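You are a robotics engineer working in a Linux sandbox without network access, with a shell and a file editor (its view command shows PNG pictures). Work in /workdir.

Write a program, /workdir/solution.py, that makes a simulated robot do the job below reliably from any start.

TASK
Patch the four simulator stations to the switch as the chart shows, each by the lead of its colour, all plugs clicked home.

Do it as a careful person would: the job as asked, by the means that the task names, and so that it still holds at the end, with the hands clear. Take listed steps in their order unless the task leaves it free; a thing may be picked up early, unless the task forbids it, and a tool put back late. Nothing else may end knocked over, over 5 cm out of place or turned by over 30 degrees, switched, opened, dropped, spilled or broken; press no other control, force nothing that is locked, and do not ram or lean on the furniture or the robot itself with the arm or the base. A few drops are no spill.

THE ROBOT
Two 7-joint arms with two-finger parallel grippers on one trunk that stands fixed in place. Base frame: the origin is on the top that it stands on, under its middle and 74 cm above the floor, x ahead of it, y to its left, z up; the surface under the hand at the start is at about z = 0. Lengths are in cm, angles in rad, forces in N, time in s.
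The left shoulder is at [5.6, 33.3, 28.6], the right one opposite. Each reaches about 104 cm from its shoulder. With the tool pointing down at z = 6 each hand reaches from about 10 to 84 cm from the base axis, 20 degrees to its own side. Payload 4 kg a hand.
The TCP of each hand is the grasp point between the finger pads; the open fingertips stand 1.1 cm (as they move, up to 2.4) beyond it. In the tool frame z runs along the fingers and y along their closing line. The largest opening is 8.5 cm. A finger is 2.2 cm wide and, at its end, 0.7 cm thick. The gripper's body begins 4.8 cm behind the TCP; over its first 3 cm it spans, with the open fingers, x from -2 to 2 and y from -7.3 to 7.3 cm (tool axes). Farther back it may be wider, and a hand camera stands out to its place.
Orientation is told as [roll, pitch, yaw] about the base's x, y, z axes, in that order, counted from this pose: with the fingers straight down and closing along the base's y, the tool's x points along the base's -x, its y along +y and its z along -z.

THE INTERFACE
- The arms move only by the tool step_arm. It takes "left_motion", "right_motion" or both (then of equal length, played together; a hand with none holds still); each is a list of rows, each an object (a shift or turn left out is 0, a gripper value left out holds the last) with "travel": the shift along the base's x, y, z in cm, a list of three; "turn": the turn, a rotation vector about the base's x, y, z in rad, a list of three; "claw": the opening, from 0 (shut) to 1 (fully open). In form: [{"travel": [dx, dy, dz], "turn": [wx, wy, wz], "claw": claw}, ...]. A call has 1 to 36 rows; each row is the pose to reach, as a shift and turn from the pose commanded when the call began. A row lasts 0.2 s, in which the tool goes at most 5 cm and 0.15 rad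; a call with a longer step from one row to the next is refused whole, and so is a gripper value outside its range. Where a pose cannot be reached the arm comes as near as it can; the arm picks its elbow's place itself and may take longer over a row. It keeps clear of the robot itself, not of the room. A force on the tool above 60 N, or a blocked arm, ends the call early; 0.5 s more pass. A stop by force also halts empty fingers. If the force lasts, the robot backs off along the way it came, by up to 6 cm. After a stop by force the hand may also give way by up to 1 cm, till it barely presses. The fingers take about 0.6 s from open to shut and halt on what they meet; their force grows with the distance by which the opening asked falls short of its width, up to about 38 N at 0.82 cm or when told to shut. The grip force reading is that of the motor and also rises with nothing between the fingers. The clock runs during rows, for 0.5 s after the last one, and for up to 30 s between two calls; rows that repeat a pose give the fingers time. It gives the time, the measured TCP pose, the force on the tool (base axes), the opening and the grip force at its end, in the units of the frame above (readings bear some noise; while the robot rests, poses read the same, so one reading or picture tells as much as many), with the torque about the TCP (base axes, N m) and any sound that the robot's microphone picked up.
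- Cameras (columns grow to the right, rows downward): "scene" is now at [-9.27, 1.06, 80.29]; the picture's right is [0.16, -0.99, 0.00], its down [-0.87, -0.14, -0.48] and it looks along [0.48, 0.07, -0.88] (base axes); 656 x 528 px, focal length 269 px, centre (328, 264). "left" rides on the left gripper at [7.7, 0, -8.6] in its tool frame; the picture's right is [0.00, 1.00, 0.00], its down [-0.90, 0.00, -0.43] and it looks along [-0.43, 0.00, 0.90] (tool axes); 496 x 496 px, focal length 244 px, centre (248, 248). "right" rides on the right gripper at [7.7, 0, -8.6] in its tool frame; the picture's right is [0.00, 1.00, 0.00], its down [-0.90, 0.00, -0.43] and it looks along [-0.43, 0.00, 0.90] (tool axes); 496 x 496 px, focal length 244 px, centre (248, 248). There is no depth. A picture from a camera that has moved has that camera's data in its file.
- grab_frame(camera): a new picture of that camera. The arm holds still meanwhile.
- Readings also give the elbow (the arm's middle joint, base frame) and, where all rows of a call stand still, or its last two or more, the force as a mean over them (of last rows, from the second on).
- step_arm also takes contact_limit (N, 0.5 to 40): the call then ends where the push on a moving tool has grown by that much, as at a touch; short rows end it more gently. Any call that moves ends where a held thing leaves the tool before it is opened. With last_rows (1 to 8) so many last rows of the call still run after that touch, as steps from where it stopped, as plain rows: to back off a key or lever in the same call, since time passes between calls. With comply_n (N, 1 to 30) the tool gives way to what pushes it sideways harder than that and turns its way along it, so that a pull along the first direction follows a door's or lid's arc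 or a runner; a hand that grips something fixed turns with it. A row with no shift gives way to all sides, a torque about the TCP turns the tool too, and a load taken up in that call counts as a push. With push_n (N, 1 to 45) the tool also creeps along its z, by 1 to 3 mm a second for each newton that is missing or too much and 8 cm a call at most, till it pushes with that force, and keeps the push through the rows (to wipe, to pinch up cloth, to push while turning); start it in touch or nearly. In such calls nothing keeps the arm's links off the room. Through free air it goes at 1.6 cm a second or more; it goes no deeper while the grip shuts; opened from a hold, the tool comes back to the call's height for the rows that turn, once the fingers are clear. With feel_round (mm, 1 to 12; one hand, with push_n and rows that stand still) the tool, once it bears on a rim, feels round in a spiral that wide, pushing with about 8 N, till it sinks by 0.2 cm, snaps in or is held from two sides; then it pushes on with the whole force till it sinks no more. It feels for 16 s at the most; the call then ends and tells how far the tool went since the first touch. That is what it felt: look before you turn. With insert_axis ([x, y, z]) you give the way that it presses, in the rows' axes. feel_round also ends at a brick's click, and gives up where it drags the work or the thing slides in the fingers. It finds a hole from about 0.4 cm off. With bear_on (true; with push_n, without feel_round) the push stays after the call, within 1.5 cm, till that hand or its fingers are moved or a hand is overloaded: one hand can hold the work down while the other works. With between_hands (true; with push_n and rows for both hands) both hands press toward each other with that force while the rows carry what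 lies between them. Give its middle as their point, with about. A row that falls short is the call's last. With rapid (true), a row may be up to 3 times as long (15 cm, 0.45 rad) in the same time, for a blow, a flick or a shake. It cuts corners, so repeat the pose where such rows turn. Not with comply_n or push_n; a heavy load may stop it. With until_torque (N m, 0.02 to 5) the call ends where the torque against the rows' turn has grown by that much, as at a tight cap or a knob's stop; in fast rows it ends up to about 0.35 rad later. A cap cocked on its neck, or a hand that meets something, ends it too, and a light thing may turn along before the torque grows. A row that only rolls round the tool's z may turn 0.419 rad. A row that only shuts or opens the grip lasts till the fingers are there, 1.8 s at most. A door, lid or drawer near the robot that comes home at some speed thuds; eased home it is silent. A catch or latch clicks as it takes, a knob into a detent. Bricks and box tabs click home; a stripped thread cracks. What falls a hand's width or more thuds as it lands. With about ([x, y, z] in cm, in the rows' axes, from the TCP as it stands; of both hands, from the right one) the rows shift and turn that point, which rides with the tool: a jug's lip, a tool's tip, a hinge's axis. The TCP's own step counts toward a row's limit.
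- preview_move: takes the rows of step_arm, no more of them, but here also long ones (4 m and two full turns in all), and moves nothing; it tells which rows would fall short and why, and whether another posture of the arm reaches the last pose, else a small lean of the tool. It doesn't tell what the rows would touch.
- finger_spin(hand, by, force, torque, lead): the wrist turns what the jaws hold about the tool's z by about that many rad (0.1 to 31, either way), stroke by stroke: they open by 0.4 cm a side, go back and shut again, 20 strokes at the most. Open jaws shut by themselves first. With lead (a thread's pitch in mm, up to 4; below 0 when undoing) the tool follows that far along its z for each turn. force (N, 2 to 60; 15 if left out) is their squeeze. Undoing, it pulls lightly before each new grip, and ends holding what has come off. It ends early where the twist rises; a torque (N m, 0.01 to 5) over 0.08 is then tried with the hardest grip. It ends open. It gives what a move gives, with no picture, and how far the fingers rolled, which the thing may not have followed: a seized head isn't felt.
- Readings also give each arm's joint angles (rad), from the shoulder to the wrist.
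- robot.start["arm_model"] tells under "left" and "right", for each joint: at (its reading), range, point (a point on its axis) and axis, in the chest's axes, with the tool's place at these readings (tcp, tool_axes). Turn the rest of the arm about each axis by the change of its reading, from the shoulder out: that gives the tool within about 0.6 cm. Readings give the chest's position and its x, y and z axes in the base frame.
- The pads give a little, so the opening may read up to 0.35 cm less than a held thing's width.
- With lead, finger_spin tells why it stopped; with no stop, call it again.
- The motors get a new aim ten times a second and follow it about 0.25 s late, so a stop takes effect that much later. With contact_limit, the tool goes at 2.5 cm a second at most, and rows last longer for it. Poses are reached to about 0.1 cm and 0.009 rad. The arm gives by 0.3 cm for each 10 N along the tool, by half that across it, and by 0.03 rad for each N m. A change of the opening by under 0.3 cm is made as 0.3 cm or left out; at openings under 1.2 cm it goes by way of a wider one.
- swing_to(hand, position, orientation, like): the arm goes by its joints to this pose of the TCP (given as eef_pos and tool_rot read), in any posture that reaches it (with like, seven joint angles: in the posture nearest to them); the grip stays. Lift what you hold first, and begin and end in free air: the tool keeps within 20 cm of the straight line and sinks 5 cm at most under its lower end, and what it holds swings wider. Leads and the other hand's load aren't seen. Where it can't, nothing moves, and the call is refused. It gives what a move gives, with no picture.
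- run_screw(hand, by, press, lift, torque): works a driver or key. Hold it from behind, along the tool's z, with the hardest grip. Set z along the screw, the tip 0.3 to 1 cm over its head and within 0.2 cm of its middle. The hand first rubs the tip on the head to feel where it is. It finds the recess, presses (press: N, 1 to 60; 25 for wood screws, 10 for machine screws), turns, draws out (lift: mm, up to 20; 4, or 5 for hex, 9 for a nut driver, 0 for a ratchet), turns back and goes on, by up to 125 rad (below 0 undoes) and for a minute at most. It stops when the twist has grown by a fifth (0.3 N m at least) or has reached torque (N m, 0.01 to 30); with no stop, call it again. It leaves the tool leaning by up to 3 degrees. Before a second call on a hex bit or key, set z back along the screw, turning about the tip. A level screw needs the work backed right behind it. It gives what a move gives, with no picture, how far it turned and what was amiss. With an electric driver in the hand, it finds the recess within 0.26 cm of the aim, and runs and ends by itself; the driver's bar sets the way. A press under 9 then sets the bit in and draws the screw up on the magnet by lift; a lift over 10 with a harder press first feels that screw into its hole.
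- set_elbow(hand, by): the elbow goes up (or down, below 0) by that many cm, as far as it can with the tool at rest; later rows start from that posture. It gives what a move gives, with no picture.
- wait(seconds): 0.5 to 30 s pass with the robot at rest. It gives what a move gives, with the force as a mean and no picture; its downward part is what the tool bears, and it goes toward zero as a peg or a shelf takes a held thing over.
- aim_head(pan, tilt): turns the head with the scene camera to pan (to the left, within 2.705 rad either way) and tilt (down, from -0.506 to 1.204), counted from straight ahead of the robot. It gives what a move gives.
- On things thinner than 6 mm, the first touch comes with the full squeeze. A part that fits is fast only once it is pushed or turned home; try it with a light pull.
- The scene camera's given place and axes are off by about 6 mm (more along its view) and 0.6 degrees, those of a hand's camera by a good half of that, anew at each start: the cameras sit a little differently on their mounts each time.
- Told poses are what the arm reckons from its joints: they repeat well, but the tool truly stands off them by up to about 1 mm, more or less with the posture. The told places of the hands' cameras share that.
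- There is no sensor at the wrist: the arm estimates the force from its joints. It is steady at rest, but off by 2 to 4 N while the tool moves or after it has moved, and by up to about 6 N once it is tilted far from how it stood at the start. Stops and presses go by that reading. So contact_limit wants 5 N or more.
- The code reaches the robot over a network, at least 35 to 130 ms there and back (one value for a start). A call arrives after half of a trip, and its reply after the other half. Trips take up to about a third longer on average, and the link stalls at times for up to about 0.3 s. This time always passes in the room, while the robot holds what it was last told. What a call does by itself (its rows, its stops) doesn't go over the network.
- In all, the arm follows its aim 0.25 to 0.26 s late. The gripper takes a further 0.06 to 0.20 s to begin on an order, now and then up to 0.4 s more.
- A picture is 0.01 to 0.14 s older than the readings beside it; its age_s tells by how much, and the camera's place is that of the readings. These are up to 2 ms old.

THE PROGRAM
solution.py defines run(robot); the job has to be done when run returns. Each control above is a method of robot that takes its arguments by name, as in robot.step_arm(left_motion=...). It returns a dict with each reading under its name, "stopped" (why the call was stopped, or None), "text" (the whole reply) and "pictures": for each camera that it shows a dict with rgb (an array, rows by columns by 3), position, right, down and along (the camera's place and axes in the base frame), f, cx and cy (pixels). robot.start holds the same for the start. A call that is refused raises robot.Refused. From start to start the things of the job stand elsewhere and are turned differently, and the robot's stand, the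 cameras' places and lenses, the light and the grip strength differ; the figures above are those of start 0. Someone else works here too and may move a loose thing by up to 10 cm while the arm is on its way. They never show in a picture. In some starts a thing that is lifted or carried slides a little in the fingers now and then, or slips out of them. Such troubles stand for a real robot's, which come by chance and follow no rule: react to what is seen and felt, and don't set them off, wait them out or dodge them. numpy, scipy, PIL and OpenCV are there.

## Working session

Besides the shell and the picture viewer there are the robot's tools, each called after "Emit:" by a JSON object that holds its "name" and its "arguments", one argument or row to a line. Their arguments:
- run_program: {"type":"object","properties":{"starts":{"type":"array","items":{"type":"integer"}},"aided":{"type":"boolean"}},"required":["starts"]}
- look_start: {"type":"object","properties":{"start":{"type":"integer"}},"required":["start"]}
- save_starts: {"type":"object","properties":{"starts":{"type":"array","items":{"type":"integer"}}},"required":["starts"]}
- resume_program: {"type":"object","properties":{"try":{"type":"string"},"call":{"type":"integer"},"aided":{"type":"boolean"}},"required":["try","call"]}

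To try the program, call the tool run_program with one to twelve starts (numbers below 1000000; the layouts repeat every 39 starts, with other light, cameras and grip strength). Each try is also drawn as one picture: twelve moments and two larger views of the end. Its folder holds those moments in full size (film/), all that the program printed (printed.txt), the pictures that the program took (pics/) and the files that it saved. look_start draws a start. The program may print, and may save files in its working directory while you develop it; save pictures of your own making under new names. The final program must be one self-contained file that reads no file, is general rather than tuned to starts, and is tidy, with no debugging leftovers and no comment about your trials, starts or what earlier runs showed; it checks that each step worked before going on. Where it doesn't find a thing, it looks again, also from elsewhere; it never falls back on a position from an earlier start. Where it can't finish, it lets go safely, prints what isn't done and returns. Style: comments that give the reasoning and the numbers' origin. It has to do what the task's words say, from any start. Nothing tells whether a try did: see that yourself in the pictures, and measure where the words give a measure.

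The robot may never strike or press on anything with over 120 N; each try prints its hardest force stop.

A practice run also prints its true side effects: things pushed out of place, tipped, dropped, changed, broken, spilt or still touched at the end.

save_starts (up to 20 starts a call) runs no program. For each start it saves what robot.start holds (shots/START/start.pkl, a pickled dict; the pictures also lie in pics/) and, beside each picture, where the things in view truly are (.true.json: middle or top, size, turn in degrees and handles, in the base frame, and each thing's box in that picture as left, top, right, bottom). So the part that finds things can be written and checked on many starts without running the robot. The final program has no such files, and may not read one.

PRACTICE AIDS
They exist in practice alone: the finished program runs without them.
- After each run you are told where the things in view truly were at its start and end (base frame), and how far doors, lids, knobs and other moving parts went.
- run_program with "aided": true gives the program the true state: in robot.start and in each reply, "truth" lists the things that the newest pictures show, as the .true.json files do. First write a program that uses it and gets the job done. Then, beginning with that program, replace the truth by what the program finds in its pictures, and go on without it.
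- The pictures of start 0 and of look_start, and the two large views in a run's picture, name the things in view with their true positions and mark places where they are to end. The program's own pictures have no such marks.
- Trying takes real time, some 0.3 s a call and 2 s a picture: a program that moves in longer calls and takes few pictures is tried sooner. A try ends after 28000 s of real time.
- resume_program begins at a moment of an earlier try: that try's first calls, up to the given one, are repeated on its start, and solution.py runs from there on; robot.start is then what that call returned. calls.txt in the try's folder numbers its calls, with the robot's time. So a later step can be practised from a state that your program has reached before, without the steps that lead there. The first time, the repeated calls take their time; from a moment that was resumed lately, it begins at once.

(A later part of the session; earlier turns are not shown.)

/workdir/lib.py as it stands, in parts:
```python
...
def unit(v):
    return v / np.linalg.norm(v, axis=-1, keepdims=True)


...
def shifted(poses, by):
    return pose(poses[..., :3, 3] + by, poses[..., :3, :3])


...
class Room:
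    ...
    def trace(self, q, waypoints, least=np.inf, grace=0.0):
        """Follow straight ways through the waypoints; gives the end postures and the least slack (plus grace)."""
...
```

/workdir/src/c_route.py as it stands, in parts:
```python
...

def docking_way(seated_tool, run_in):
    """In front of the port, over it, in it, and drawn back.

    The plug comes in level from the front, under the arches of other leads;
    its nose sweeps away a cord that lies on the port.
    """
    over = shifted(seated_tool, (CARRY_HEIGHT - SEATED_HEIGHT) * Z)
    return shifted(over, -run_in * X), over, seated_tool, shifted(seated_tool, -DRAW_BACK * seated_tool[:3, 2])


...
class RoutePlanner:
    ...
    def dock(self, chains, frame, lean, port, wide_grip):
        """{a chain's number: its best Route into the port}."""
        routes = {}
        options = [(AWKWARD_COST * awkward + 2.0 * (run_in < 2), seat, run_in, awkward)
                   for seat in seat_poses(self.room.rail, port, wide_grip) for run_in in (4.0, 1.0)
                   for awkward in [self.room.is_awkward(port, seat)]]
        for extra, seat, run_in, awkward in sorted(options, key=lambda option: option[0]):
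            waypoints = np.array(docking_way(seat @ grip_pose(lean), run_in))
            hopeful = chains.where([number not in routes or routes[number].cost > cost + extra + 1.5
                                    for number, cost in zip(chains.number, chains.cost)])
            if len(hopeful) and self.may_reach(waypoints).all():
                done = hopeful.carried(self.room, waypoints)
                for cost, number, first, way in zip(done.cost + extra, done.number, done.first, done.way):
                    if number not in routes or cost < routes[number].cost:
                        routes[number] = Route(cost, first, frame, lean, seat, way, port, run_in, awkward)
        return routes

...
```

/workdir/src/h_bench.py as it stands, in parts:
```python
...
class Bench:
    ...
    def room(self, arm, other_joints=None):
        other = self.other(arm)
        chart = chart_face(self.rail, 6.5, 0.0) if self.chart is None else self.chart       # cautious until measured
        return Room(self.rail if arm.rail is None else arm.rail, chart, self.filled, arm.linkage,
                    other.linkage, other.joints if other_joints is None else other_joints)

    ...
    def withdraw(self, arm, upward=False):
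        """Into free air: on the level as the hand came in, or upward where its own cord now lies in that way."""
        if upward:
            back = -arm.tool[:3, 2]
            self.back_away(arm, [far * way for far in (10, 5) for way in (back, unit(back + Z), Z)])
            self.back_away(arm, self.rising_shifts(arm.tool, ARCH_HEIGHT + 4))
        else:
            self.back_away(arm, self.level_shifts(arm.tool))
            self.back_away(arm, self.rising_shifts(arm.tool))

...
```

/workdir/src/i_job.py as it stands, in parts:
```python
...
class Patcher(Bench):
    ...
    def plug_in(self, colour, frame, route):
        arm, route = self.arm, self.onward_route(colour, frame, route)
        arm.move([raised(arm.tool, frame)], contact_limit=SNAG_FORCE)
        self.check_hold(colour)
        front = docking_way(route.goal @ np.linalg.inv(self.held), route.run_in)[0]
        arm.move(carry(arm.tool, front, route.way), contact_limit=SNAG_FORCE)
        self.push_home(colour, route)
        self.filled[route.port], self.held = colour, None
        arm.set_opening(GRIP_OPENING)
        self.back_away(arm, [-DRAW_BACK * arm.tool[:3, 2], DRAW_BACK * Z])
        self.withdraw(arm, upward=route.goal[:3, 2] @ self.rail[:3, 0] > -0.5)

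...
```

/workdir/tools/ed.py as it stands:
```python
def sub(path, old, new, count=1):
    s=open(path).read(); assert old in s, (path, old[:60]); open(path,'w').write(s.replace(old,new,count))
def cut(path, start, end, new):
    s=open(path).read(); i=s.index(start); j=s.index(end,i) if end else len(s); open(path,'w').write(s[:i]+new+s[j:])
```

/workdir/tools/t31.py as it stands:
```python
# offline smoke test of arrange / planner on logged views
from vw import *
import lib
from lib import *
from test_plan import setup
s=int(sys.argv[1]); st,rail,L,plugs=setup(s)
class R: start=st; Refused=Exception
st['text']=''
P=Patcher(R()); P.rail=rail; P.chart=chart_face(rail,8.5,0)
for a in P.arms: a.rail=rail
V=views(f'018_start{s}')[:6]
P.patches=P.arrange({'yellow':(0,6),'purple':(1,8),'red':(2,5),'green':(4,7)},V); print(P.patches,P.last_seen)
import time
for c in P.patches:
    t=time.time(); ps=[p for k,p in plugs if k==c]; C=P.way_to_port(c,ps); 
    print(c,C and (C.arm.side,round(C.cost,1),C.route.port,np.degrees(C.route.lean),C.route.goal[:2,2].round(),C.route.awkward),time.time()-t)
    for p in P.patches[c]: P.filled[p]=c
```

```bash
cd /workdir; PYTHONPATH=tools python - <<'EOF'
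from ed import *
sub('src/h_bench.py','''[far * way for far in (10, 5) for way in (back, unit(back + Z), Z)])''','''[far * unit(way) for far in (10, 5) for way in (back, back + Z, Z, back - X, Z - X)])''')
p='src/c_route.py'
sub(p,'''                for cost, number, first, way in zip(done.cost + extra, done.number, done.first, done.way):''','''                way_out = -X if leans_forward(seat) else unit(Z - waypoints[-1][:3, 2])
                cramped = self.room.trace(done.q, [shifted(waypoints[-1], 8 * way_out)])[1] <= 0 if len(done) else 0
                for cost, number, first, way in zip(done.cost + extra + 2.5 * cramped, done.number, done.first, done.way):''')
sub(p,'''def docking_way(''','''def leans_forward(seat):
    """Does the hand lean toward the robot when it has the plug's frame at this pose?"""
    return seat[0, 2] < -0.5


def docking_way(''')
sub('src/i_job.py','upward=route.goal[:3, 2] @ self.rail[:3, 0] > -0.5','upward=not leans_forward(route.goal)')
EOF
tools/build.sh tools/dev_log.py; cd tools; python t31.py 5 | tail -4
```

```text
red ('right', np.float64(5.5), 2, np.float64(70.0), array([-1.,  0.]), False) 0.24367833137512207
green ('right', np.float64(5.8), 4, np.float64(70.0), array([-1.,  0.]), False) 1.040269136428833
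purple ('left', np.float64(6.6), 8, np.float64(54.0), array([-1.,  0.]), False) 1.1626043319702148
yellow ('left', np.float64(8.1), 6, np.float64(38.0), array([-1.,  0.]), False) 1.5882105827331543
```

Emit:
{"name": "run_program", "arguments": {
  "starts": [0,1,4,5,6,7,8,9,10,13,17,2],
  "aided": true
}}

```text
start 0: the program ran to its end; ended at 1113 s after 480 calls; force stops 0; side effects: none; picture: runs/024_start0/film.png
truly, at the start (base frame, cm): red patch lead middle [33.3, 26.4, 0.3]; red network plug middle [29.9, 13.2, 0.7], turned 175.0 degrees; red network plug middle [34.1, 12.8, 0.7], turned 175.0 degrees; yellow patch lead middle [32.8, -15.8, 0.4]; yellow network plug middle [30.2, -2.3, 0.7], turned 4.0 degrees; yellow network plug middle [34.4, -2.3, 0.7], turned 1.0 degrees; green patch lead middle [21.4, 25.9, 0.3]; green network plug middle [21.4, 12.2, 0.7], turned -171.0 degrees; green network plug middle [25.6, 12.9, 0.7], turned -171.0 degrees; purple patch lead middle [31.2, -10.3, 0.4]; purple network plug middle [26.6, 2.7, 0.7], turned 9.0 degrees; purple network plug middle [30.6, 3.3, 0.7], turned 9.0 degrees; patch chart middle [60.4, 8.4, 13.3], turned -92.0 degrees
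truly, at the end (base frame, cm): red patch lead middle [41.2, 17.4, 9.0]; red network plug middle [41.7, 3.8, 6.8], turned 89.0 degrees; red network plug middle [41.7, 17.8, 6.8], turned 90.0 degrees; yellow patch lead middle [39.7, 8.8, 7.8]; yellow network plug middle [41.7, 24.6, 6.8], turned 91.0 degrees; yellow network plug middle [41.7, -1.8, 6.8], turned 90.0 degrees; green patch lead middle [39.9, 6.0, 7.2]; green network plug middle [41.7, -7.4, 6.8], turned 90.0 degrees; purple patch lead middle [41.3, 2.2, 9.5]; purple network plug middle [41.7, -13.0, 6.8], turned 90.0 degrees; purple network plug middle [41.7, 21.2, 6.8], turned -90.0 degrees; lens brush middle [29.9, -57.0, 4.8], turned -90.0 degrees; air duster can middle [23.3, -57.0, 5.0], turned -90.0 degrees; small spray bottle middle [36.6, -57.0, 5.0], turned -90.0 degrees; teal caddy middle [33.3, -72.5, 1.4], turned -90.0 degrees; swab tube middle [43.3, -57.0, 4.0], turned -90.0 degrees
1113.2 #480 v111 END filled [0, 1, 2, 4, 5, 6, 7, 8] setbacks 3

start 1: the program ran to its end; ended at 1252 s after 555 calls; force stops 0; side effects: none; picture: runs/024_start1/film.png
truly, at the start (base frame, cm): red patch lead middle [30.7, 37.8, 0.4]; red network plug middle [30.1, 24.8, 0.7], turned -173.0 degrees; red network plug middle [34.0, 23.9, 0.7], turned -171.0 degrees; yellow patch lead middle [31.5, 3.0, 0.3]; yellow network plug middle [29.5, 16.6, 0.7], turned -1.0 degrees; yellow network plug middle [33.7, 16.6, 0.7], turned -1.0 degrees; green patch lead middle [26.1, 44.9, 0.3]; green network plug middle [23.7, 31.4, 0.7], turned -180.0 degrees; green network plug middle [27.8, 31.5, 0.7], turned 174.0 degrees; purple patch lead middle [31.0, -12.6, 0.3]; purple network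 plug middle [23.8, -1.0, 0.7], turned 23.0 degrees; purple network plug middle [27.7, 0.7, 0.7], turned 24.0 degrees; patch chart middle [59.6, 17.9, 13.3], turned -90.0 degrees; orange cloth middle [34.7, -30.3, 1.9], its own corners [[27.6, -24.1, 2.8], [32.4, -30.0, 0.1], [30.6, -36.3, 0.1], [41.6, -23.2, 0.1]], 27% lying open
truly, at the end (base frame, cm): red patch lead middle [37.5, 23.0, 6.6]; red network plug middle [41.7, 13.8, 6.8], turned 90.0 degrees; red network plug middle [41.7, 27.8, 6.8], turned -89.0 degrees; yellow patch lead middle [39.4, 19.0, 8.6]; yellow network plug middle [41.7, 34.7, 6.8], turned 90.0 degrees; yellow network plug middle [41.7, 8.2, 6.8], turned 89.0 degrees; green patch lead middle [45.2, 13.3, 7.2]; green network plug middle [41.7, 2.6, 6.8], turned 90.0 degrees; purple patch lead middle [39.6, -9.1, 4.8]; purple network plug middle [23.4, -2.0, 0.7], turned 109.0 degrees; purple network plug middle [41.7, -3.0, 6.8], turned 90.0 degrees; orange cloth middle [34.7, -30.3, 1.9], its own corners [[27.6, -24.1, 2.8], [32.4, -30.0, 0.1], [30.6, -36.3, 0.1], [41.6, -23.2, 0.1]], 27% lying open; patch chart middle [59.6, 17.9, 13.3], turned -90.0 degrees; air duster can middle [23.3, -47.0, 5.0], turned -90.0 degrees; lens brush middle [29.9, -47.0, 4.8], turned -90.0 degrees; small spray bottle middle [36.6, -47.0, 5.0], turned -90.0 degrees
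1252.2 #556 v128 END filled [0, 2, 4, 5, 6, 7, 8] setbacks 4

start 4: the program ran to its end; ended at 1171 s after 527 calls; force stops 0; side effects: none; picture: runs/024_start4/film.png
truly, at the start (base frame, cm): red patch lead middle [25.3, 26.1, 0.3]; red network plug middle [24.6, 12.5, 0.7], turned -174.0 degrees; red network plug middle [28.8, 12.9, 0.7], turned -174.0 degrees; yellow patch lead middle [22.3, -17.5, 0.3]; yellow network plug middle [24.6, -4.1, 0.7], turned -19.0 degrees; yellow network plug middle [28.6, -5.4, 0.7], turned -19.0 degrees; green patch lead middle [16.1, 29.9, 0.3]; green network plug middle [14.5, 16.3, 0.7], turned -178.0 degrees; green network plug middle [18.7, 16.5, 0.7], turned -178.0 degrees; purple patch lead middle [26.3, -6.9, 0.4]; purple network plug middle [26.3, 6.6, 0.7], turned -8.0 degrees; purple network plug middle [30.4, 6.1, 0.7], turned -8.0 degrees; patch chart middle [55.7, 3.8, 13.3], turned -93.0 degrees
truly, at the end (base frame, cm): red patch lead middle [35.5, 16.5, 8.2]; red network plug middle [36.7, 3.8, 6.8], turned 91.0 degrees; red network plug middle [36.7, 17.8, 6.8], turned 90.0 degrees; yellow patch lead middle [34.7, 8.9, 7.7]; yellow network plug middle [36.7, 24.6, 6.8], turned 90.0 degrees; yellow network plug middle [36.7, -1.8, 6.8], turned 90.0 degrees; green patch lead middle [34.8, 6.0, 7.2]; green network plug middle [36.7, -7.4, 6.8], turned 90.0 degrees; green network plug middle [36.7, 11.0, 6.8], turned 91.0 degrees; purple patch lead middle [35.6, 2.5, 9.0]; purple network plug middle [36.7, 21.2, 6.8], turned 89.0 degrees; purple network plug middle [36.7, -13.0, 6.8], turned 89.0 degrees; small spray bottle middle [31.6, -57.0, 5.0], turned -90.0 degrees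; lens brush middle [24.9, -57.0, 4.8], turned -90.0 degrees; swab tube middle [38.3, -57.0, 4.0], turned -90.0 degrees; teal caddy middle [28.3, -72.5, 1.4], turned -90.0 degrees
1171.2 #527 v117 END filled [0, 1, 2, 4, 5, 6, 7, 8] setbacks 5

start 5: the program ran to its end; ended at 1251 s after 567 calls; force stops 0; side effects: none; picture: runs/024_start5/film.png
truly, at the start (base frame, cm): red patch lead middle [30.5, 29.8, 0.3]; red network plug middle [24.7, 17.4, 0.7], turned 164.0 degrees; red network plug middle [28.8, 16.2, 0.7], turned 164.0 degrees; yellow patch lead middle [21.1, -5.8, 0.6]; yellow network plug middle [25.7, 5.9, 0.7], turned -16.0 degrees; yellow network plug middle [29.7, 4.7, 0.7], turned -16.0 degrees; green patch lead middle [22.6, 32.6, 0.3]; green network plug middle [15.8, 20.7, 0.7], turned 159.0 degrees; green network plug middle [19.7, 19.2, 0.7], turned 159.0 degrees; purple patch lead middle [25.9, -14.9, 0.3]; purple network plug middle [23.6, -1.4, 0.7], turned 1.0 degrees; purple network plug middle [27.8, -1.4, 0.7], turned 1.0 degrees; patch chart middle [56.3, 8.1, 13.3], turned -92.0 degrees
truly, at the end (base frame, cm): red patch lead middle [35.8, 17.1, 8.5]; red network plug middle [36.7, 3.8, 6.8], turned 91.0 degrees; red network plug middle [36.7, 17.8, 6.8], turned 91.0 degrees; yellow patch lead middle [35.4, 9.7, 9.0]; yellow network plug middle [36.7, -1.8, 6.8], turned 90.0 degrees; yellow network plug middle [36.7, 24.6, 6.8], turned 90.0 degrees; green patch lead middle [35.4, 6.6, 8.3]; green network plug middle [36.7, 11.0, 6.8], turned 91.0 degrees; green network plug middle [36.7, -7.4, 6.8], turned -89.0 degrees; purple patch lead middle [36.7, 2.6, 10.4]; purple network plug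 middle [36.7, -13.0, 6.8], turned 90.0 degrees; purple network plug middle [36.7, 21.2, 6.8], turned 90.0 degrees; patch chart middle [56.3, 8.1, 13.3], turned -92.0 degrees
1250.7 #568 v128 END filled [0, 1, 2, 4, 5, 6, 7, 8] setbacks 7

start 6: the program ran to its end; ended at 916 s after 416 calls; force stops 0; side effects: none; picture: runs/024_start6/film.png
truly, at the start (base frame, cm): red patch lead middle [27.0, 30.8, 0.4]; red network plug middle [25.6, 17.3, 0.7], turned 179.0 degrees; red network plug middle [29.4, 17.2, 0.7], turned -177.0 degrees; yellow patch lead middle [22.7, -13.8, 0.3]; yellow network plug middle [25.3, -0.4, 0.7], turned -20.0 degrees; yellow network plug middle [29.2, -1.8, 0.7], turned -20.0 degrees; green patch lead middle [22.4, 30.4, 0.3]; green network plug middle [15.3, 18.6, 0.7], turned 159.0 degrees; green network plug middle [19.1, 17.2, 0.7], turned 157.0 degrees; purple patch lead middle [17.4, -3.7, 0.3]; purple network plug middle [17.4, 10.0, 0.7], turned -9.0 degrees; purple network plug middle [21.5, 9.3, 0.7], turned -9.0 degrees; patch chart middle [55.6, 10.4, 13.3], turned -89.0 degrees; orange cloth middle [29.7, -40.3, 1.9], its own corners [[22.6, -34.1, 2.8], [27.4, -40.0, 0.1], [25.6, -46.3, 0.1], [36.6, -33.2, 0.1]], 27% lying open
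truly, at the end (base frame, cm): red patch lead middle [35.4, 15.1, 8.0]; red network plug middle [36.7, 3.8, 6.8], turned 90.0 degrees; red network plug middle [36.7, 17.8, 6.8], turned 90.0 degrees; yellow patch lead middle [35.5, 7.3, 9.2]; yellow network plug middle [36.7, 24.6, 6.8], turned 90.0 degrees; yellow network plug middle [36.7, -1.8, 6.8], turned 90.0 degrees; green patch lead middle [34.5, 6.3, 7.1]; green network plug middle [36.7, -7.4, 6.8], turned 89.0 degrees; green network plug middle [36.7, 11.0, 6.8], turned 90.0 degrees; purple patch lead middle [36.3, 2.4, 9.8]; purple network plug middle [36.7, -13.0, 6.8], turned 90.0 degrees; purple network plug middle [36.7, 21.2, 6.8], turned 89.0 degrees; small spray bottle middle [31.6, -57.0, 5.0], turned -90.0 degrees; lens brush middle [24.9, -57.0, 4.8], turned -90.0 degrees; swab tube middle [38.3, -57.0, 4.0], turned -90.0 degrees; teal caddy middle [28.3, -72.5, 1.4], turned -90.0 degrees
 916.0 #416 v94 END filled [0, 1, 2, 4, 5, 6, 7, 8] setbacks 1

start 7: the program ran to its end; ended at 1252 s after 610 calls; force stops 0; side effects: none; picture: runs/024_start7/film.png
truly, at the start (base frame, cm): red patch lead middle [28.2, 30.4, 0.3]; red network plug middle [24.8, 17.2, 0.7], turned 174.0 degrees; red network plug middle [28.9, 16.8, 0.7], turned 174.0 degrees; yellow patch lead middle [30.0, -17.6, 0.5]; yellow network plug middle [25.5, -4.6, 0.7], turned 10.0 degrees; yellow network plug middle [29.6, -3.9, 0.7], turned 13.0 degrees; green patch lead middle [16.8, 34.4, 0.2]; green network plug middle [16.4, 20.7, 0.7], turned -173.0 degrees; green network plug middle [20.6, 21.2, 0.7], turned -173.0 degrees; purple patch lead middle [27.5, -11.0, 0.3]; purple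 network plug middle [20.0, 0.5, 0.7], turned 22.0 degrees; purple network plug middle [23.8, 2.2, 0.7], turned 25.0 degrees; patch chart middle [57.1, 7.7, 13.3], turned -92.0 degrees
truly, at the end (base frame, cm): red patch lead middle [35.5, 16.8, 8.0]; red network plug middle [36.7, 3.8, 6.8], turned 90.0 degrees; red network plug middle [36.7, 17.8, 6.8], turned 91.0 degrees; yellow patch lead middle [33.6, -6.3, 3.0]; yellow network plug middle [33.4, 7.2, 1.5], turned -84.0 degrees; yellow network plug middle [32.0, 6.6, 0.7], turned 123.0 degrees; green patch lead middle [35.0, 6.0, 7.1]; green network plug middle [36.7, -7.4, 6.8], turned 91.0 degrees; green network plug middle [36.7, 11.0, 6.8], turned 91.0 degrees; purple patch lead middle [35.1, 2.4, 7.6]; purple network plug middle [36.7, 21.1, 6.8], turned 90.0 degrees; purple network plug middle [36.7, -13.0, 6.8], turned 89.0 degrees; small spray bottle middle [31.6, -57.0, 5.0], turned -90.0 degrees; lens brush middle [24.9, -57.0, 4.8], turned -90.0 degrees; swab tube middle [38.3, -57.0, 4.0], turned -90.0 degrees; teal caddy middle [28.3, -72.5, 1.4], turned -90.0 degrees
1252.3 #611 v157 END filled [1, 2, 4, 5, 7, 8] setbacks 10

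start 8: the program ran to its end; ended at 1251 s after 582 calls; force stops 0; side effects: none; picture: runs/024_start8/film.png
truly, at the start (base frame, cm): red patch lead middle [34.3, 32.0, 0.3]; red network plug middle [31.1, 18.7, 0.7], turned 175.0 degrees; red network plug middle [35.3, 18.4, 0.7], turned 175.0 degrees; yellow patch lead middle [32.5, -9.5, 0.3]; yellow network plug middle [29.8, 4.0, 0.7], turned 3.0 degrees; yellow network plug middle [34.0, 4.2, 0.7], turned 3.0 degrees; green patch lead middle [19.8, 28.7, 0.3]; green network plug middle [21.9, 15.2, 0.7], turned -162.0 degrees; green network plug middle [25.9, 16.5, 0.7], turned -162.0 degrees; purple patch lead middle [26.2, -1.3, 0.3]; purple network plug middle [27.0, 10.1, 0.7], turned 15.0 degrees; purple network plug middle [31.0, 11.2, 0.7], turned 15.0 degrees; patch chart middle [61.1, 15.4, 13.3], turned -89.0 degrees
truly, at the end (base frame, cm): red patch lead middle [37.7, 29.8, 5.2]; red network plug middle [41.7, 22.9, 6.8], turned -90.0 degrees; red network plug middle [38.9, 15.6, 1.0], turned 168.0 degrees; yellow patch lead middle [33.2, -9.6, 0.3]; yellow network plug middle [32.7, 3.6, 0.7], turned -2.0 degrees; yellow network plug middle [34.6, 4.0, 0.7], turned -4.0 degrees; green patch lead middle [39.9, 10.8, 7.1]; green network plug middle [41.7, -2.4, 6.8], turned 90.0 degrees; green network plug middle [41.7, 16.0, 6.8], turned 91.0 degrees; purple patch lead middle [35.1, -7.8, 3.2]; purple network plug middle [41.7, -8.0, 6.8], turned 89.0 degrees; purple network plug middle [26.1, 5.4, 0.7], turned 70.0 degrees; patch chart middle [61.5, 15.5, 13.3], turned -90.0 degrees
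1250.8 #583 v152 END filled [2, 4, 7, 8] setbacks 14

start 9: the program ran to its end; ended at 1255 s after 584 calls; force stops 0; side effects: none; picture: runs/024_start9/film.png
truly, at the start (base frame, cm): red patch lead middle [32.9, 32.3, 0.3]; red network plug middle [31.2, 19.0, 0.7], turned 175.0 degrees; red network plug middle [35.4, 18.7, 0.7], turned 175.0 degrees; yellow patch lead middle [27.7, 0.0, 0.3]; yellow network plug middle [30.1, 13.5, 0.7], turned -19.0 degrees; yellow network plug middle [34.1, 12.2, 0.7], turned -19.0 degrees; green patch lead middle [31.6, 40.5, 0.2]; green network plug middle [28.1, 27.2, 0.7], turned 174.0 degrees; green network plug middle [32.3, 26.8, 0.7], turned 174.0 degrees; purple patch lead middle [32.4, -13.7, 0.3]; purple network plug middle [28.2, -0.7, 0.7], turned 10.0 degrees; purple network plug middle [32.3, 0.0, 0.7], turned 10.0 degrees; patch chart middle [61.9, 19.7, 13.3], turned -90.0 degrees; orange cloth middle [34.7, -35.3, 1.9], its own corners [[27.6, -29.1, 2.8], [32.4, -35.0, 0.1], [30.6, -41.3, 0.1], [41.6, -28.2, 0.1]], 27% lying open
truly, at the end (base frame, cm): red patch lead middle [43.5, 23.9, 8.9]; red network plug middle [41.7, 22.8, 6.8], turned -89.0 degrees; red network plug middle [40.5, 12.0, 2.0], turned -180.0 degrees; yellow patch lead middle [40.1, 14.1, 8.2]; yellow network plug middle [41.7, 29.6, 6.8], turned 90.0 degrees; yellow network plug middle [41.7, 3.2, 6.8], turned 90.0 degrees; green patch lead middle [47.5, 10.0, 7.6]; green network plug middle [41.7, 16.0, 6.8], turned 90.0 degrees; green network plug middle [41.7, -2.4, 6.8], turned 90.0 degrees; purple patch lead middle [41.8, 7.2, 9.0]; purple network plug middle [41.7, 26.2, 6.8], turned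 90.0 degrees; purple network plug middle [41.7, -8.0, 6.8], turned 90.0 degrees; teal caddy middle [33.3, -67.5, 1.4], turned -90.0 degrees; lens brush middle [29.9, -52.0, 4.8], turned -90.0 degrees; small spray bottle middle [36.6, -52.0, 5.0], turned -90.0 degrees; air duster can middle [23.3, -52.0, 5.0], turned -90.0 degrees
1255.0 #585 v137 END filled [0, 1, 2, 4, 6, 7, 8] setbacks 5

start 10: the program ran to its end; ended at 929 s after 421 calls; force stops 0; side effects: none; picture: runs/024_start10/film.png
truly, at the start (base frame, cm): red patch lead middle [27.5, 21.6, 0.3]; red network plug middle [24.4, 8.3, 0.7], turned 176.0 degrees; red network plug middle [28.6, 8.0, 0.7], turned 176.0 degrees; yellow patch lead middle [28.5, -13.7, 0.3]; yellow network plug middle [24.4, -0.9, 0.7], turned 14.0 degrees; yellow network plug middle [28.5, 0.1, 0.7], turned 14.0 degrees; green patch lead middle [16.0, 21.7, 0.3]; green network plug middle [13.7, 8.2, 0.7], turned 179.0 degrees; green network plug middle [17.9, 8.2, 0.7], turned 179.0 degrees; purple patch lead middle [18.7, -19.8, 0.3]; purple network plug middle [14.9, -6.6, 0.7], turned 7.0 degrees; purple network plug middle [19.1, -6.1, 0.7], turned 7.0 degrees; patch chart middle [55.3, 8.4, 13.3], turned -89.0 degrees; orange cloth middle [29.7, -40.3, 1.9], its own corners [[22.6, -34.1, 2.8], [27.4, -40.0, 0.1], [25.6, -46.3, 0.1], [36.6, -33.2, 0.1]], 27% lying open
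truly, at the end (base frame, cm): red patch lead middle [35.3, 16.5, 7.9]; red network plug middle [36.7, 3.8, 6.8], turned 90.0 degrees; red network plug middle [36.7, 17.8, 6.8], turned 90.0 degrees; yellow patch lead middle [34.6, 8.9, 7.8]; yellow network plug middle [36.7, 24.6, 6.8], turned 90.0 degrees; yellow network plug middle [36.7, -1.8, 6.8], turned 90.0 degrees; green patch lead middle [35.4, 5.8, 8.4]; green network plug middle [36.7, -7.4, 6.8], turned 90.0 degrees; green network plug middle [36.7, 11.0, 6.8], turned 91.0 degrees; purple patch lead middle [36.2, 2.7, 9.6]; purple network plug middle [36.7, 21.2, 6.8], turned 89.0 degrees; purple network plug middle [36.7, -13.0, 6.8], turned 90.0 degrees; small spray bottle middle [31.6, -57.0, 5.0], turned -90.0 degrees; lens brush middle [24.9, -57.0, 4.8], turned -90.0 degrees; swab tube middle [38.3, -57.0, 4.0], turned -90.0 degrees; teal caddy middle [28.3, -72.5, 1.4], turned -90.0 degrees
 928.6 #421 v91 END filled [0, 1, 2, 4, 5, 6, 7, 8] setbacks 2

start 13: the program ran to its end; ended at 1036 s after 457 calls; force stops 0; side effects: none; picture: runs/024_start13/film.png
truly, at the start (base frame, cm): red patch lead middle [23.9, 26.5, 0.4]; red network plug middle [21.5, 12.7, 0.7], turned 175.0 degrees; red network plug middle [25.7, 13.4, 0.7], turned 178.0 degrees; yellow patch lead middle [21.1, -12.3, 0.3]; yellow network plug middle [18.5, 1.2, 0.7], turned 2.0 degrees; yellow network plug middle [22.7, 1.4, 0.7], turned 2.0 degrees; green patch lead middle [18.7, 27.0, 0.3]; green network plug middle [10.5, 16.2, 0.7], turned 152.0 degrees; green network plug middle [14.1, 14.0, 0.7], turned 158.0 degrees; purple patch lead middle [16.1, -7.0, 0.4]; purple network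 plug middle [8.4, 4.3, 0.7], turned 25.0 degrees; purple network plug middle [12.2, 6.1, 0.7], turned 25.0 degrees; patch chart middle [51.4, 5.9, 13.3], turned -88.0 degrees
truly, at the end (base frame, cm): red patch lead middle [30.4, 21.1, 8.1]; red network plug middle [31.7, 22.8, 6.8], turned 90.0 degrees; red network plug middle [31.7, 8.9, 6.8], turned -90.0 degrees; yellow patch lead middle [31.7, 12.4, 11.1]; yellow network plug middle [31.7, 3.2, 6.8], turned 90.0 degrees; yellow network plug middle [31.7, 29.6, 6.8], turned -91.0 degrees; green patch lead middle [27.8, 9.2, 6.4]; green network plug middle [31.7, -2.4, 6.8], turned 90.0 degrees; green network plug middle [31.6, 16.0, 6.9], turned 90.0 degrees; purple patch lead middle [31.7, 6.9, 9.5]; purple network plug middle [31.7, -8.0, 6.8], turned 90.0 degrees; purple network plug middle [31.7, 26.2, 6.8], turned -90.0 degrees; teal caddy middle [23.4, -67.5, 1.4], turned -90.0 degrees; swab tube middle [33.3, -52.0, 4.0], turned -90.0 degrees; small spray bottle middle [26.6, -52.0, 5.0], turned -90.0 degrees; lens brush middle [19.9, -52.0, 4.8], turned -90.0 degrees
1035.6 #457 v108 END filled [0, 1, 2, 4, 5, 6, 7, 8] setbacks 3

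start 17: the program ran to its end; ended at 1256 s after 545 calls; force stops 0; side effects: none; picture: runs/024_start17/film.png
truly, at the start (base frame, cm): red patch lead middle [22.7, 26.6, 0.3]; red network plug middle [20.5, 13.1, 0.7], turned 179.0 degrees; red network plug middle [24.7, 13.0, 0.7], turned 180.0 degrees; yellow patch lead middle [20.1, -12.2, 0.3]; yellow network plug middle [20.5, 1.4, 0.7], turned -7.0 degrees; yellow network plug middle [24.6, 0.7, 0.7], turned -15.0 degrees; green patch lead middle [19.8, 38.2, 0.3]; green network plug middle [12.7, 26.5, 0.7], turned 153.0 degrees; green network plug middle [16.5, 25.0, 0.7], turned 159.0 degrees; purple patch lead middle [14.0, -8.6, 0.3]; purple network plug middle [12.5, 5.2, 0.7], turned -1.0 degrees; purple network plug middle [16.5, 4.6, 0.7], turned -5.0 degrees; patch chart middle [51.6, 18.2, 13.3], turned -86.0 degrees
truly, at the end (base frame, cm): red patch lead middle [31.1, 23.3, 7.9]; red network plug middle [31.7, 8.9, 6.8], turned 90.0 degrees; red network plug middle [31.7, 22.8, 6.8], turned 90.0 degrees; yellow patch lead middle [29.5, -7.1, 5.3]; yellow network plug middle [12.4, -5.6, 0.7], turned 87.0 degrees; yellow network plug middle [31.7, 3.2, 6.8], turned 89.0 degrees; green patch lead middle [24.9, 10.9, 5.3]; green network plug middle [6.8, 21.0, 0.7], turned 59.0 degrees; green network plug middle [31.7, -2.4, 6.8], turned 90.0 degrees; purple patch lead middle [28.9, 8.1, 9.9]; purple network plug middle [31.7, 26.2, 6.8], turned 91.0 degrees; orange cloth middle [24.7, -35.3, 1.9], its own corners [[17.6, -29.1, 2.8], [22.4, -35.0, 0.1], [20.6, -41.3, 0.1], [31.6, -28.2, 0.1]], 27% lying open
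1255.8 #546 v122 END filled [1, 2, 5, 6, 7, 8] setbacks 3

start 2: the program ran to its end; ended at 1251 s after 561 calls; force stops 0; side effects: none; picture: runs/024_start2/film.png
truly, at the start (base frame, cm): red patch lead middle [25.7, 26.7, 0.3]; red network plug middle [26.2, 11.9, 0.7], turned -175.0 degrees; red network plug middle [28.5, 15.3, 0.7], turned 171.0 degrees; yellow patch lead middle [22.6, -10.7, 0.3]; yellow network plug middle [24.8, 3.0, 0.7], turned -32.0 degrees; yellow network plug middle [28.4, 0.8, 0.7], turned -32.0 degrees; green patch lead middle [23.5, 22.9, 1.6]; green network plug middle [13.9, 13.2, 0.7], turned -158.0 degrees; green network plug middle [18.7, 10.4, 0.7], turned 156.0 degrees; purple patch lead middle [16.5, -16.7, 0.3]; purple network plug middle [14.8, -3.2, 0.7], turned -1.0 degrees; purple network plug middle [19.0, -3.3, 0.7], turned -1.0 degrees; patch chart middle [56.2, 5.2, 13.3], turned -89.0 degrees
truly, at the end (base frame, cm): red patch lead middle [35.4, 17.0, 8.1]; red network plug middle [36.7, 3.8, 6.8], turned 90.0 degrees; red network plug middle [36.7, 17.8, 6.8], turned 91.0 degrees; yellow patch lead middle [33.3, -9.1, 5.8]; yellow network plug middle [23.1, 3.3, 0.7], turned -3.0 degrees; yellow network plug middle [36.7, -1.8, 6.8], turned 89.0 degrees; green patch lead middle [30.2, 3.8, 6.2]; green network plug middle [21.7, 9.4, 0.7], turned -53.0 degrees; green network plug middle [36.7, -7.4, 6.8], turned 89.0 degrees; purple patch lead middle [36.4, 1.9, 9.2]; purple network plug middle [36.7, -13.0, 6.8], turned 90.0 degrees; purple network plug middle [36.7, 21.2, 6.8], turned -90.0 degrees; patch chart middle [56.2, 5.2, 13.3], turned -89.0 degrees
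1250.9 #562 v125 END filled [1, 2, 5, 6, 7, 8] setbacks 12
```

```bash
cd /workdir; ls; wc -l src/*.py tools/dev_log.py; python tools/att.py 024 2>&1 | head -150
```

```text
__pycache__
lib.py
old
pics
rough.pkl
runs
shots
solution.py
src
start0
tools
v
   121 src/a_head.py
   229 src/b_plan.py
   221 src/c_route.py
   218 src/d_arm.py
   105 src/e_rail.py
   107 src/f_chart.py
   159 src/g_plug.py
   189 src/h_bench.py
   430 src/i_job.py
    90 tools/dev_log.py
  1869 total
== 024_start0 [41.72, 10.92]
  60 v11 red (-8,13) h-95 p-0 r0 T0 r70 p2F w1.40 OK
 130 v18 red (-12,14) h-127 p-0 r90 T0 l38 p5R
 159 v21 red (-13,14) h-127 p-0 r90 T0 l38 p5R w1.29 OK
 235 v28 gre (-16,13) h-80 p-0 r0 T0 r62 p4F
 269 v31 gre (-16,13) h-80 p0 r0 T0 r-54 p4F w1.40 OK
 333 v38 gre (-21,13) h-151 p-0 r90 T0 r46 p7R w1.31 OK
 428 v45 pur (-15,2) h97 p0 r-0 T0 l62 p8F
 456 v48 pur (-15,2) h98 p0 r-0 T0 l62 p8F w1.40 OK
 522 v55 pur (-10,3) h102 p0 r90 T0 l-54 p1L w1.31 est(0.1,0.1,0.9) OK
 607 v63 yel (-5,7,z1.9) h114 p-29 r-3 T32 l46 p6F w1.40 OK
 677 v70 yel (-15,3) h126 p-0 r90 T0 l-54 p0L w1.31 est(-0.1,0.2,1.1) est(0.0,0.1,1.0) NOCLICK
 774 v78 yel (-14,4) h149 p-0 r-0 T0 l46 p0L | (-14,4) h149 p-0 r-0 T0 l80 spot(-15,-0) w1.45 CLASS
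 839 v83 yel (-14,4) h151 p-0 r-0 T0 r38/-0.41 p0F | (-14,4) h151 p-0 r-0 T0 l80 spot(-15,-0) w1.40 laid
 887 v88 yel (-15,-0) h-179 p-0 r-0 T0 l54 p0L w1.40 CLASS
 931 v93 yel (-15,-0) h-178 p-0 r0 T0 l62 spot(-22,-0) w1.40 laid
 986 v98 yel (-22,-0) h-179 p-0 r0 T0 r30 p0F
1017 v101 yel (-22,-0) h-179 p-0 r0 T0 r30 p0F w1.45 OK
1106 v111 inspect filled [0, 1, 2, 4, 5, 6, 7, 8] latches 8 (1.3s)
== 024_start1 [41.73, 20.96]
  63 v11 red (-8,25) h-79 p-0 r0 T0 l24 p2B
  84 v14 red (-8,25) h-80 p-0 r0 T0 l24 p2B w1.41 OK
 152 v21 red (-12,25) h-81 p-0 r0 T0 l24 p5F w1.41 OK
 226 v28 gre (-13,23) h-136 p-1 r0 T5 l46 p7F w1.41 OK
 303 v35 gre (-25,26) h159 p0 r-0 T0 r46 p4F
 331 v38 gre (-25,26) h159 p-0 r-0 T0 r46 p4F w1.41 OK
 393 v45 pur (-14,-0) h113 p-4 r-6 T2 r46 p8F w1.41 OK
 454 v52 pur (-18,-2) h153 p-0 r90 T0 l46 p1L
 478 v55 pur (-18,-2) h152 p-0 r-0 T0 r30 p1F
 501 v58 pur (-18,-2) h152 p-0 r90 T0 l46 p1L
 525 v61 pur (-18,-2) h152 p-0 r-0 T0 r30 p1F
 548 v64 pur (-18,-2) h153 p-0 r90 T0 l46 p1L
 571 v67 pur (-18,-2) h151 p-0 r-0 T0 r30 p1F
 595 v70 pur (-18,-2) h153 p-0 r90 T0 l46 p1L
 618 v73 pur (-18,-2) h151 p-0 r-0 T0 r30 p1F
 641 v76 pur (-18,-2) h153 p-0 r90 T0 l46 p1L
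 666 v79 yel (-8,16) h89 p0 r0 T0 r54 p6F
 694 v82 yel (-8,16) h88 p-0 r-0 T0 r54 p6F w1.41 OK
 752 v89 yel (-13,16) h115 p-2 r-1 T0 r24 p0F w1.31 CLASS
 805 v94 yel (-13,16) h117 p-0 r90 T0 l54 p0L
 833 v97 yel (-13,16) h117 p0 r90 T0 l-54 p0L w1.28 est(-0.1,-0.2,1.3) est(0.1,0.3,1.2) push_home-touch
 951 v105 yel (-12,16) h144 p-0 r-0 T0 l54 p0L | (-12,16) h144 p-0 r-0 T0 l80 spot(-18,17) w1.44 CLASS
1027 v110 yel (-12,16) h145 p-0 r-0 T0 l80 spot(-18,17) w1.41 laid
1077 v115 yel (-18,17) h158 p0 r-0 T0 l46 p0L w1.41 CLASS
1139 v120 yel (-18,17) h158 p-0 r0 T0 r38 p0F
1168 v123 yel (-18,17) h158 p-0 r0 T0 r38 p0F w1.41 OK
== 024_start10 [36.63, 11.1]
  67 v14 red (-8,9) h-93 p0 r0 T0 r70 p2F w1.40 OK
 129 v21 red (-13,9) h-117 p-0 r90 T0 r-54 p5R w1.33 CLASS
 214 v26 red (-13,10) h-116 p-0 r90 T0 r-62 p5R w1.33 est(-0.1,-0.3,0.9) OK
 285 v33 gre (-19,9) h-89 p-0 r0 T0 r62 p4F w1.40 OK
 348 v40 gre (-23,10) h-149 p-0 r90 T0 r38 p7R w1.33 OK
 440 v47 pur (-22,-7) h97 p-0 r0 T0 l62 p8F
 467 v50 pur (-17,-7) h96 p-0 r-0 T0 l62 p8F w1.40 est(0.4,0.2,0.7) OK
 540 v57 pur (-21,-7) h133 p-0 r0 T0 r38 p1F
 575 v59 pur (-21,-7) h133 p-0 r-0 T0 r38 p1F w1.40 OK
 666 v66 yel (-8,-0) h103 p-0 r-0 T0 r54/-0.13 p6F w1.44 OK
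 729 v73 yel (-13,-2) h129 p-0 r-0 T0 r30/-0.13 p0F w1.33 CLASS
 774 v78 yel (-13,-1) h128 p-0 r90 T0 l46 p0L
 805 v81 yel (-13,-1) h128 p-0 r90 T0 l46 p0L w1.33 OK
 917 v91 inspect filled [0, 1, 2, 4, 5, 6, 7, 8] latches 8 (1.0s)
== 024_start13 [31.66, 15.86]
  62 v11 red (-6,14) h-91 p-0 r-0 T0 r70/0.26 p2F w1.51 ASKEW
  92 v16 red (-10,13) h-93 p-3 r0 T0 r70 p2F | (-10,13) h-93 p-3 r0 T0 r80 spot(-15,8) w1.40 OK
 153 v23 red (-4,13) h-97 p-7 r0 T0 r80/0.40 spot(-12,15) w1.43 laid
 203 v28 red (-11,15) h-132 p-0 r90 T0 l46 p5R
 223 v30 red (-11,15) h-132 p-5 r90 T0 l46 p5R w1.32 OK
 290 v37 gre (-17,15) h-112 p-0 r-0 T0 r70 p4F
 319 v40 gre (-17,14) h-112 p-0 r0 T0 r62 p4F w1.40 OK
 373 v46 gre (-22,17) h-151 p-0 r90 T0 r30/-0.13 p7R w1.32 OK
 439 v52 pur (-23,3) h116 p9 r-0 T0 l38 p8F
 463 v54 pur (-23,4) h114 p0 r-0 T0 l38 p8F w1.40 OK
 524 v60 pur (-18,5) h119 p-0 r90 T0 l24 p1L NOWAY
 542 v62 pur (-18,5) h119 p-0 r90 T0 l24 p1L | (-18,5) h119 p-0 r90 T0 l80 spot(-18,1) w1.27 OK
 656 v69 yel (-7,10,z1.4) h117 p-14 r0 T10 l38/-0.25 p6F w1.35 CLASS
 710 v78 yel (-7,10,z1.4) h119 p-7 r90 T10 l46/-0.25 p6R | (-7,10,z1.4) h119 p-7 r90 T10 l62/-0.13 spot(-12,19) w1.32 laid
 774 v83 yel (-10,17) h119 p-0 r90 T0 l46 p6R | (-10,17) h119 p-0 r90 T0 l80 spot(-15,8) w1.32 OK
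 862 v90 yel (-5,15) h105 p38 r-24 T0 l100/-0.32 spot(-11,8) w1.51 laid
 910 v95 yel (-12,12) h114 p-0 r0 T0 r24/-0.13 p0F
 936 v98 yel (-12,12) h114 p-0 r0 T0 r24/-0.13 p0F w1.40 OK
1026 v108 inspect filled [0, 1, 2, 4, 5, 6, 7, 8] latches 8 (1.1s)
== 024_start17 [31.55, 16.02]
  64 v11 red (-7,14) h-89 p0 r0 T0 r70 p2F w1.39 OK
 124 v18 red (-12,14) h-118 p-0 r0 T0 r-54 p5R w1.32 est(-0.1,0.2,1.0) est(-0.0,0.3,1.0) NOCLICK
 221 v26 red (-12,15) h-118 p-7 r-0 T8 r54 p5F w1.32 CLASS
 262 v31 red (-12,15) h-118 p-9 r69 T8 r46/-0.13 p5R | (-12,15) h-118 p-9 r69 T8 r80/-0.29 spot(-18,12) w1.29 laid
 309 v36 red (-18,12) h-135 p-5 r-12 T8 r38/-0.20 p5F w1.29 >p5R OK
 392 v43 gre (-15,26) h-110 p0 r0 T0 l24 p7F w1.39 OK
 473 v50 gre (-24,21) h149 p0 r90 T0 r54 p4F
 520 v54 gre (-24,21) h149 p-0 r-0 T0 r54 p4F
 565 v58 gre (-24,21) h149 p-0 r-0 T0 r54 p4F
 610 v62 gre (-24,21) h149 p-0 r-0 T0 r54 p4F
 655 v66 gre (-24,21) h149 p-0 r-0 T0 r54 p4F
 699 v70 gre (-24,21) h149 p-0 r-0 T0 r54 p4F
 744 v74 gre (-24,21) h149 p-0 r-0 T0 r54 p4F
 789 v78 gre (-24,21) h149 p-0 r-0 T0 r54 p4F
 834 v82 gre (-24,21) h149 p-0 r-0 T0 r54 p4F
 858 v85 pur (-15,4) h84 p-0 r-0 T0 l38 p8F
 882 v88 pur (-19,4) h89 p0 r0 T0 l46 p8F w1.39 OK
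 948 v95 pur (-14,4) h104 p-0 r-0 T0 l30 p1B | (-14,4) h104 p-0 r-0 T0 l80 spot(-11,8) w1.32 >p1R OK
1049 v102 yel (-7,0) h78 p-0 r0 T0 l38 p6F w1.39 OK
1127 v109 yel (-13,2) h126 p-0 r-0 T0 r24/-0.26 p0F | (-13,2) h126 p-0 r-0 T0 l80 spot(-18,5)
1156 v112 yel (-13,2) h126 p-0 r-0 T0 r24/-0.26 p0F | (-13,2) h126 p-0 r-0 T0 r80 spot(-18,5) w1.32 CLASS
1193 v117 yel (-13,2) h126 p-0 r90 T0 r46 p0R | (-13,2) h126 p-0 r90 T0 r80 spot(-18,-6) w1.32 laid
1249 v122 yel (-19,-6) h168 p-0 r0 T0 r46 p0R | (-19,-6) h168 p-0 r0 T0 r62 spot(-18,1)
== 024_start2 [36.66, 11.17]
  67 v14 red (-8,16) h-99 p0 r0 T0 r70 p2F w1.41 OK
 137 v21 red (-12,12) h-88 p0 r90 T0 r-54 p5R w1.32 CLASS
 176 v26 red (-16,13) h-116 p0 r90 T0 r-54 p5R w1.32 CLASS
 214 v30 red (-20,15) h-143 p0 r90 T0 r46 p5R w1.28 est(-0.3,-0.3,0.5) OK
 290 v37 gre (-27,14) h-127 p-0 r-0 T0 r54 p4F w1.41 est(-0.1,0.1,0.2) NOSNAP push_home-touch
 380 v44 gre (-24,11) h-117 p-1 r3 T0 r62 p4F w1.43 est(-0.4,0.2,0.7) NOSNAP NOCLICK
 480 v51 gre (-22,13) h-151 p-1 r71 T0 r38/-0.30 p7R w1.41 >p7F OK NOWAY
 577 v57 gre (-25,11) h118 p-10 r90 T12 r54 p4F w1.43 est(-0.4,-0.1,0.9) NOSNAP NOCLICK
 669 v64 gre (-20,8) h62 p-0 r0 T0 r70 p4F w1.80 ASKEW
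 705 v69 gre (-20,8) h61 p-2 r19 T0 r70/0.30 p4F | (-20,8) h61 p-2 r19 T0 r80/0.30 spot(-18,14) w1.32 CLASS
 736 v74 gre (-20,8) h63 p-1 r21 T0 r70/0.30 p4F | (-20,8) h63 p-1 r21 T0 r80/0.30 spot(-15,7) w1.32 laid
 780 v79 gre (-15,7) h47 p-0 r90 T0 r62 p4F w1.32 CLASS
 817 v84 gre (-15,7) h46 p0 r90 T0 r-54/-0.13 p4R | (-15,7) h46 p0 r90 T0 r100 spot(-11,11) w1.36 CLASS
 850 v89 gre (-15,7) h47 p-0 r-0 T0 r-62 p4F w1.28 CLASS
 899 v94 pur (-18,-4) h85 p-3 r-9 T0 l62/-0.15 p8F
 925 v97 pur (-22,-4) h88 p0 r-0 T0 l62 p8F w1.41 est(0.4,0.1,0.6) OK
 989 v104 pur (-16,-4) h114 p-0 r90 T0 l46 p1L w1.32 OK
1086 v111 yel (-9,0) h57 p-0 r0 T0 l38 p6F ref w1.41 OK
1187 v118 yel (-14,3) h117 p2 r-10 T0 r30/-0.17 p0F
1214 v121 yel (-13,3) h115 p-2 r-6 T0 r30/-0.11 p0F w1.32 CLASS
== 024_start4 [36.69, 10.97]
  66 v11 red (-8,14) h-83 p-0 r0 T0 r-62 p2F w1.43 OK
 125 v18 red (-13,14) h-128 p-0 r0 T0 l38 p5F
 150 v20 red (-13,13) h-126 p-5 r90 T0 l38 p5R w1.27 OK
 215 v27 gre (-18,17) h-87 p0 r0 T0 r70 p4F
 252 v30 gre (-18,17) h-87 p0 r0 T0 r70 p4F w1.40 OK
 314 v36 gre (-23,17) h-164 p0 r90 T0 r38 p7R w1.27 OK
 409 v43 pur (-6,5) h81 p0 r-0 T0 l54/-0.13 p8F
 435 v46 pur (-6,5) h82 p0 r-0 T0 l-54/-0.13 p8F w1.49 ASKEW
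 478 v51 pur (-6,5) h85 p0 r-0 T0 l54/-0.13 p8F w1.40 OK
 555 v58 pur (-11,6) h81 p0 r-0 T0 l54 p1L w1.40 CLASS
 605 v63 pur (-11,6) h81 p0 r-0 T0 r70 p1F | (-11,6) h81 p0 r-0 T0 l80 spot(-11,10)
 642 v66 pur (-10,6) h80 p0 r-0 T0 r70 p1F PREVIEW
 685 v69 pur (-11,6) h80 p-0 r-0 T0 r70 p1F | (-11,6) h80 p-0 r-0 T0 r80 spot(-11,10) w1.40 laid
 733 v74 pur (-11,10) h98 p-0 r-0 T2 r38 p1F w1.40 OK
 814 v81 yel (-8,-6) h71 p-0 r0 T0 l46 p6F
 839 v84 yel (-8,-6) h71 p0 r-0 T0 l46 p6F w1.40 OK
 911 v91 yel (-14,-3) h129 p-6 r90 T0 l38 p0L w1.33 CLASS
 953 v96 yel (-14,-3) h133 p-2 r-1 T0 r30/-0.13 p0F
 979 v99 yel (-14,-3) h132 p-3 r-5 T0 r30 p0F w1.33 CLASS
1023 v104 yel (-14,-3) h133 p-0 r90 T0 l46 p0L | (-14,-3) h133 p-0 r90 T0 r80 spot(-18,-0)
1058 v107 yel (-14,-3) h134 p-0 r90 T0 l46 p0L | (-14,-3) h134 p-0 r90 T0 l80 spot(-18,-0) w1.33 OK
1160 v117 inspect filled [0, 1, 2, 4, 5, 6, 7, 8] latches 8 (1.0s)
== 024_start5 [36.66, 10.97]
```

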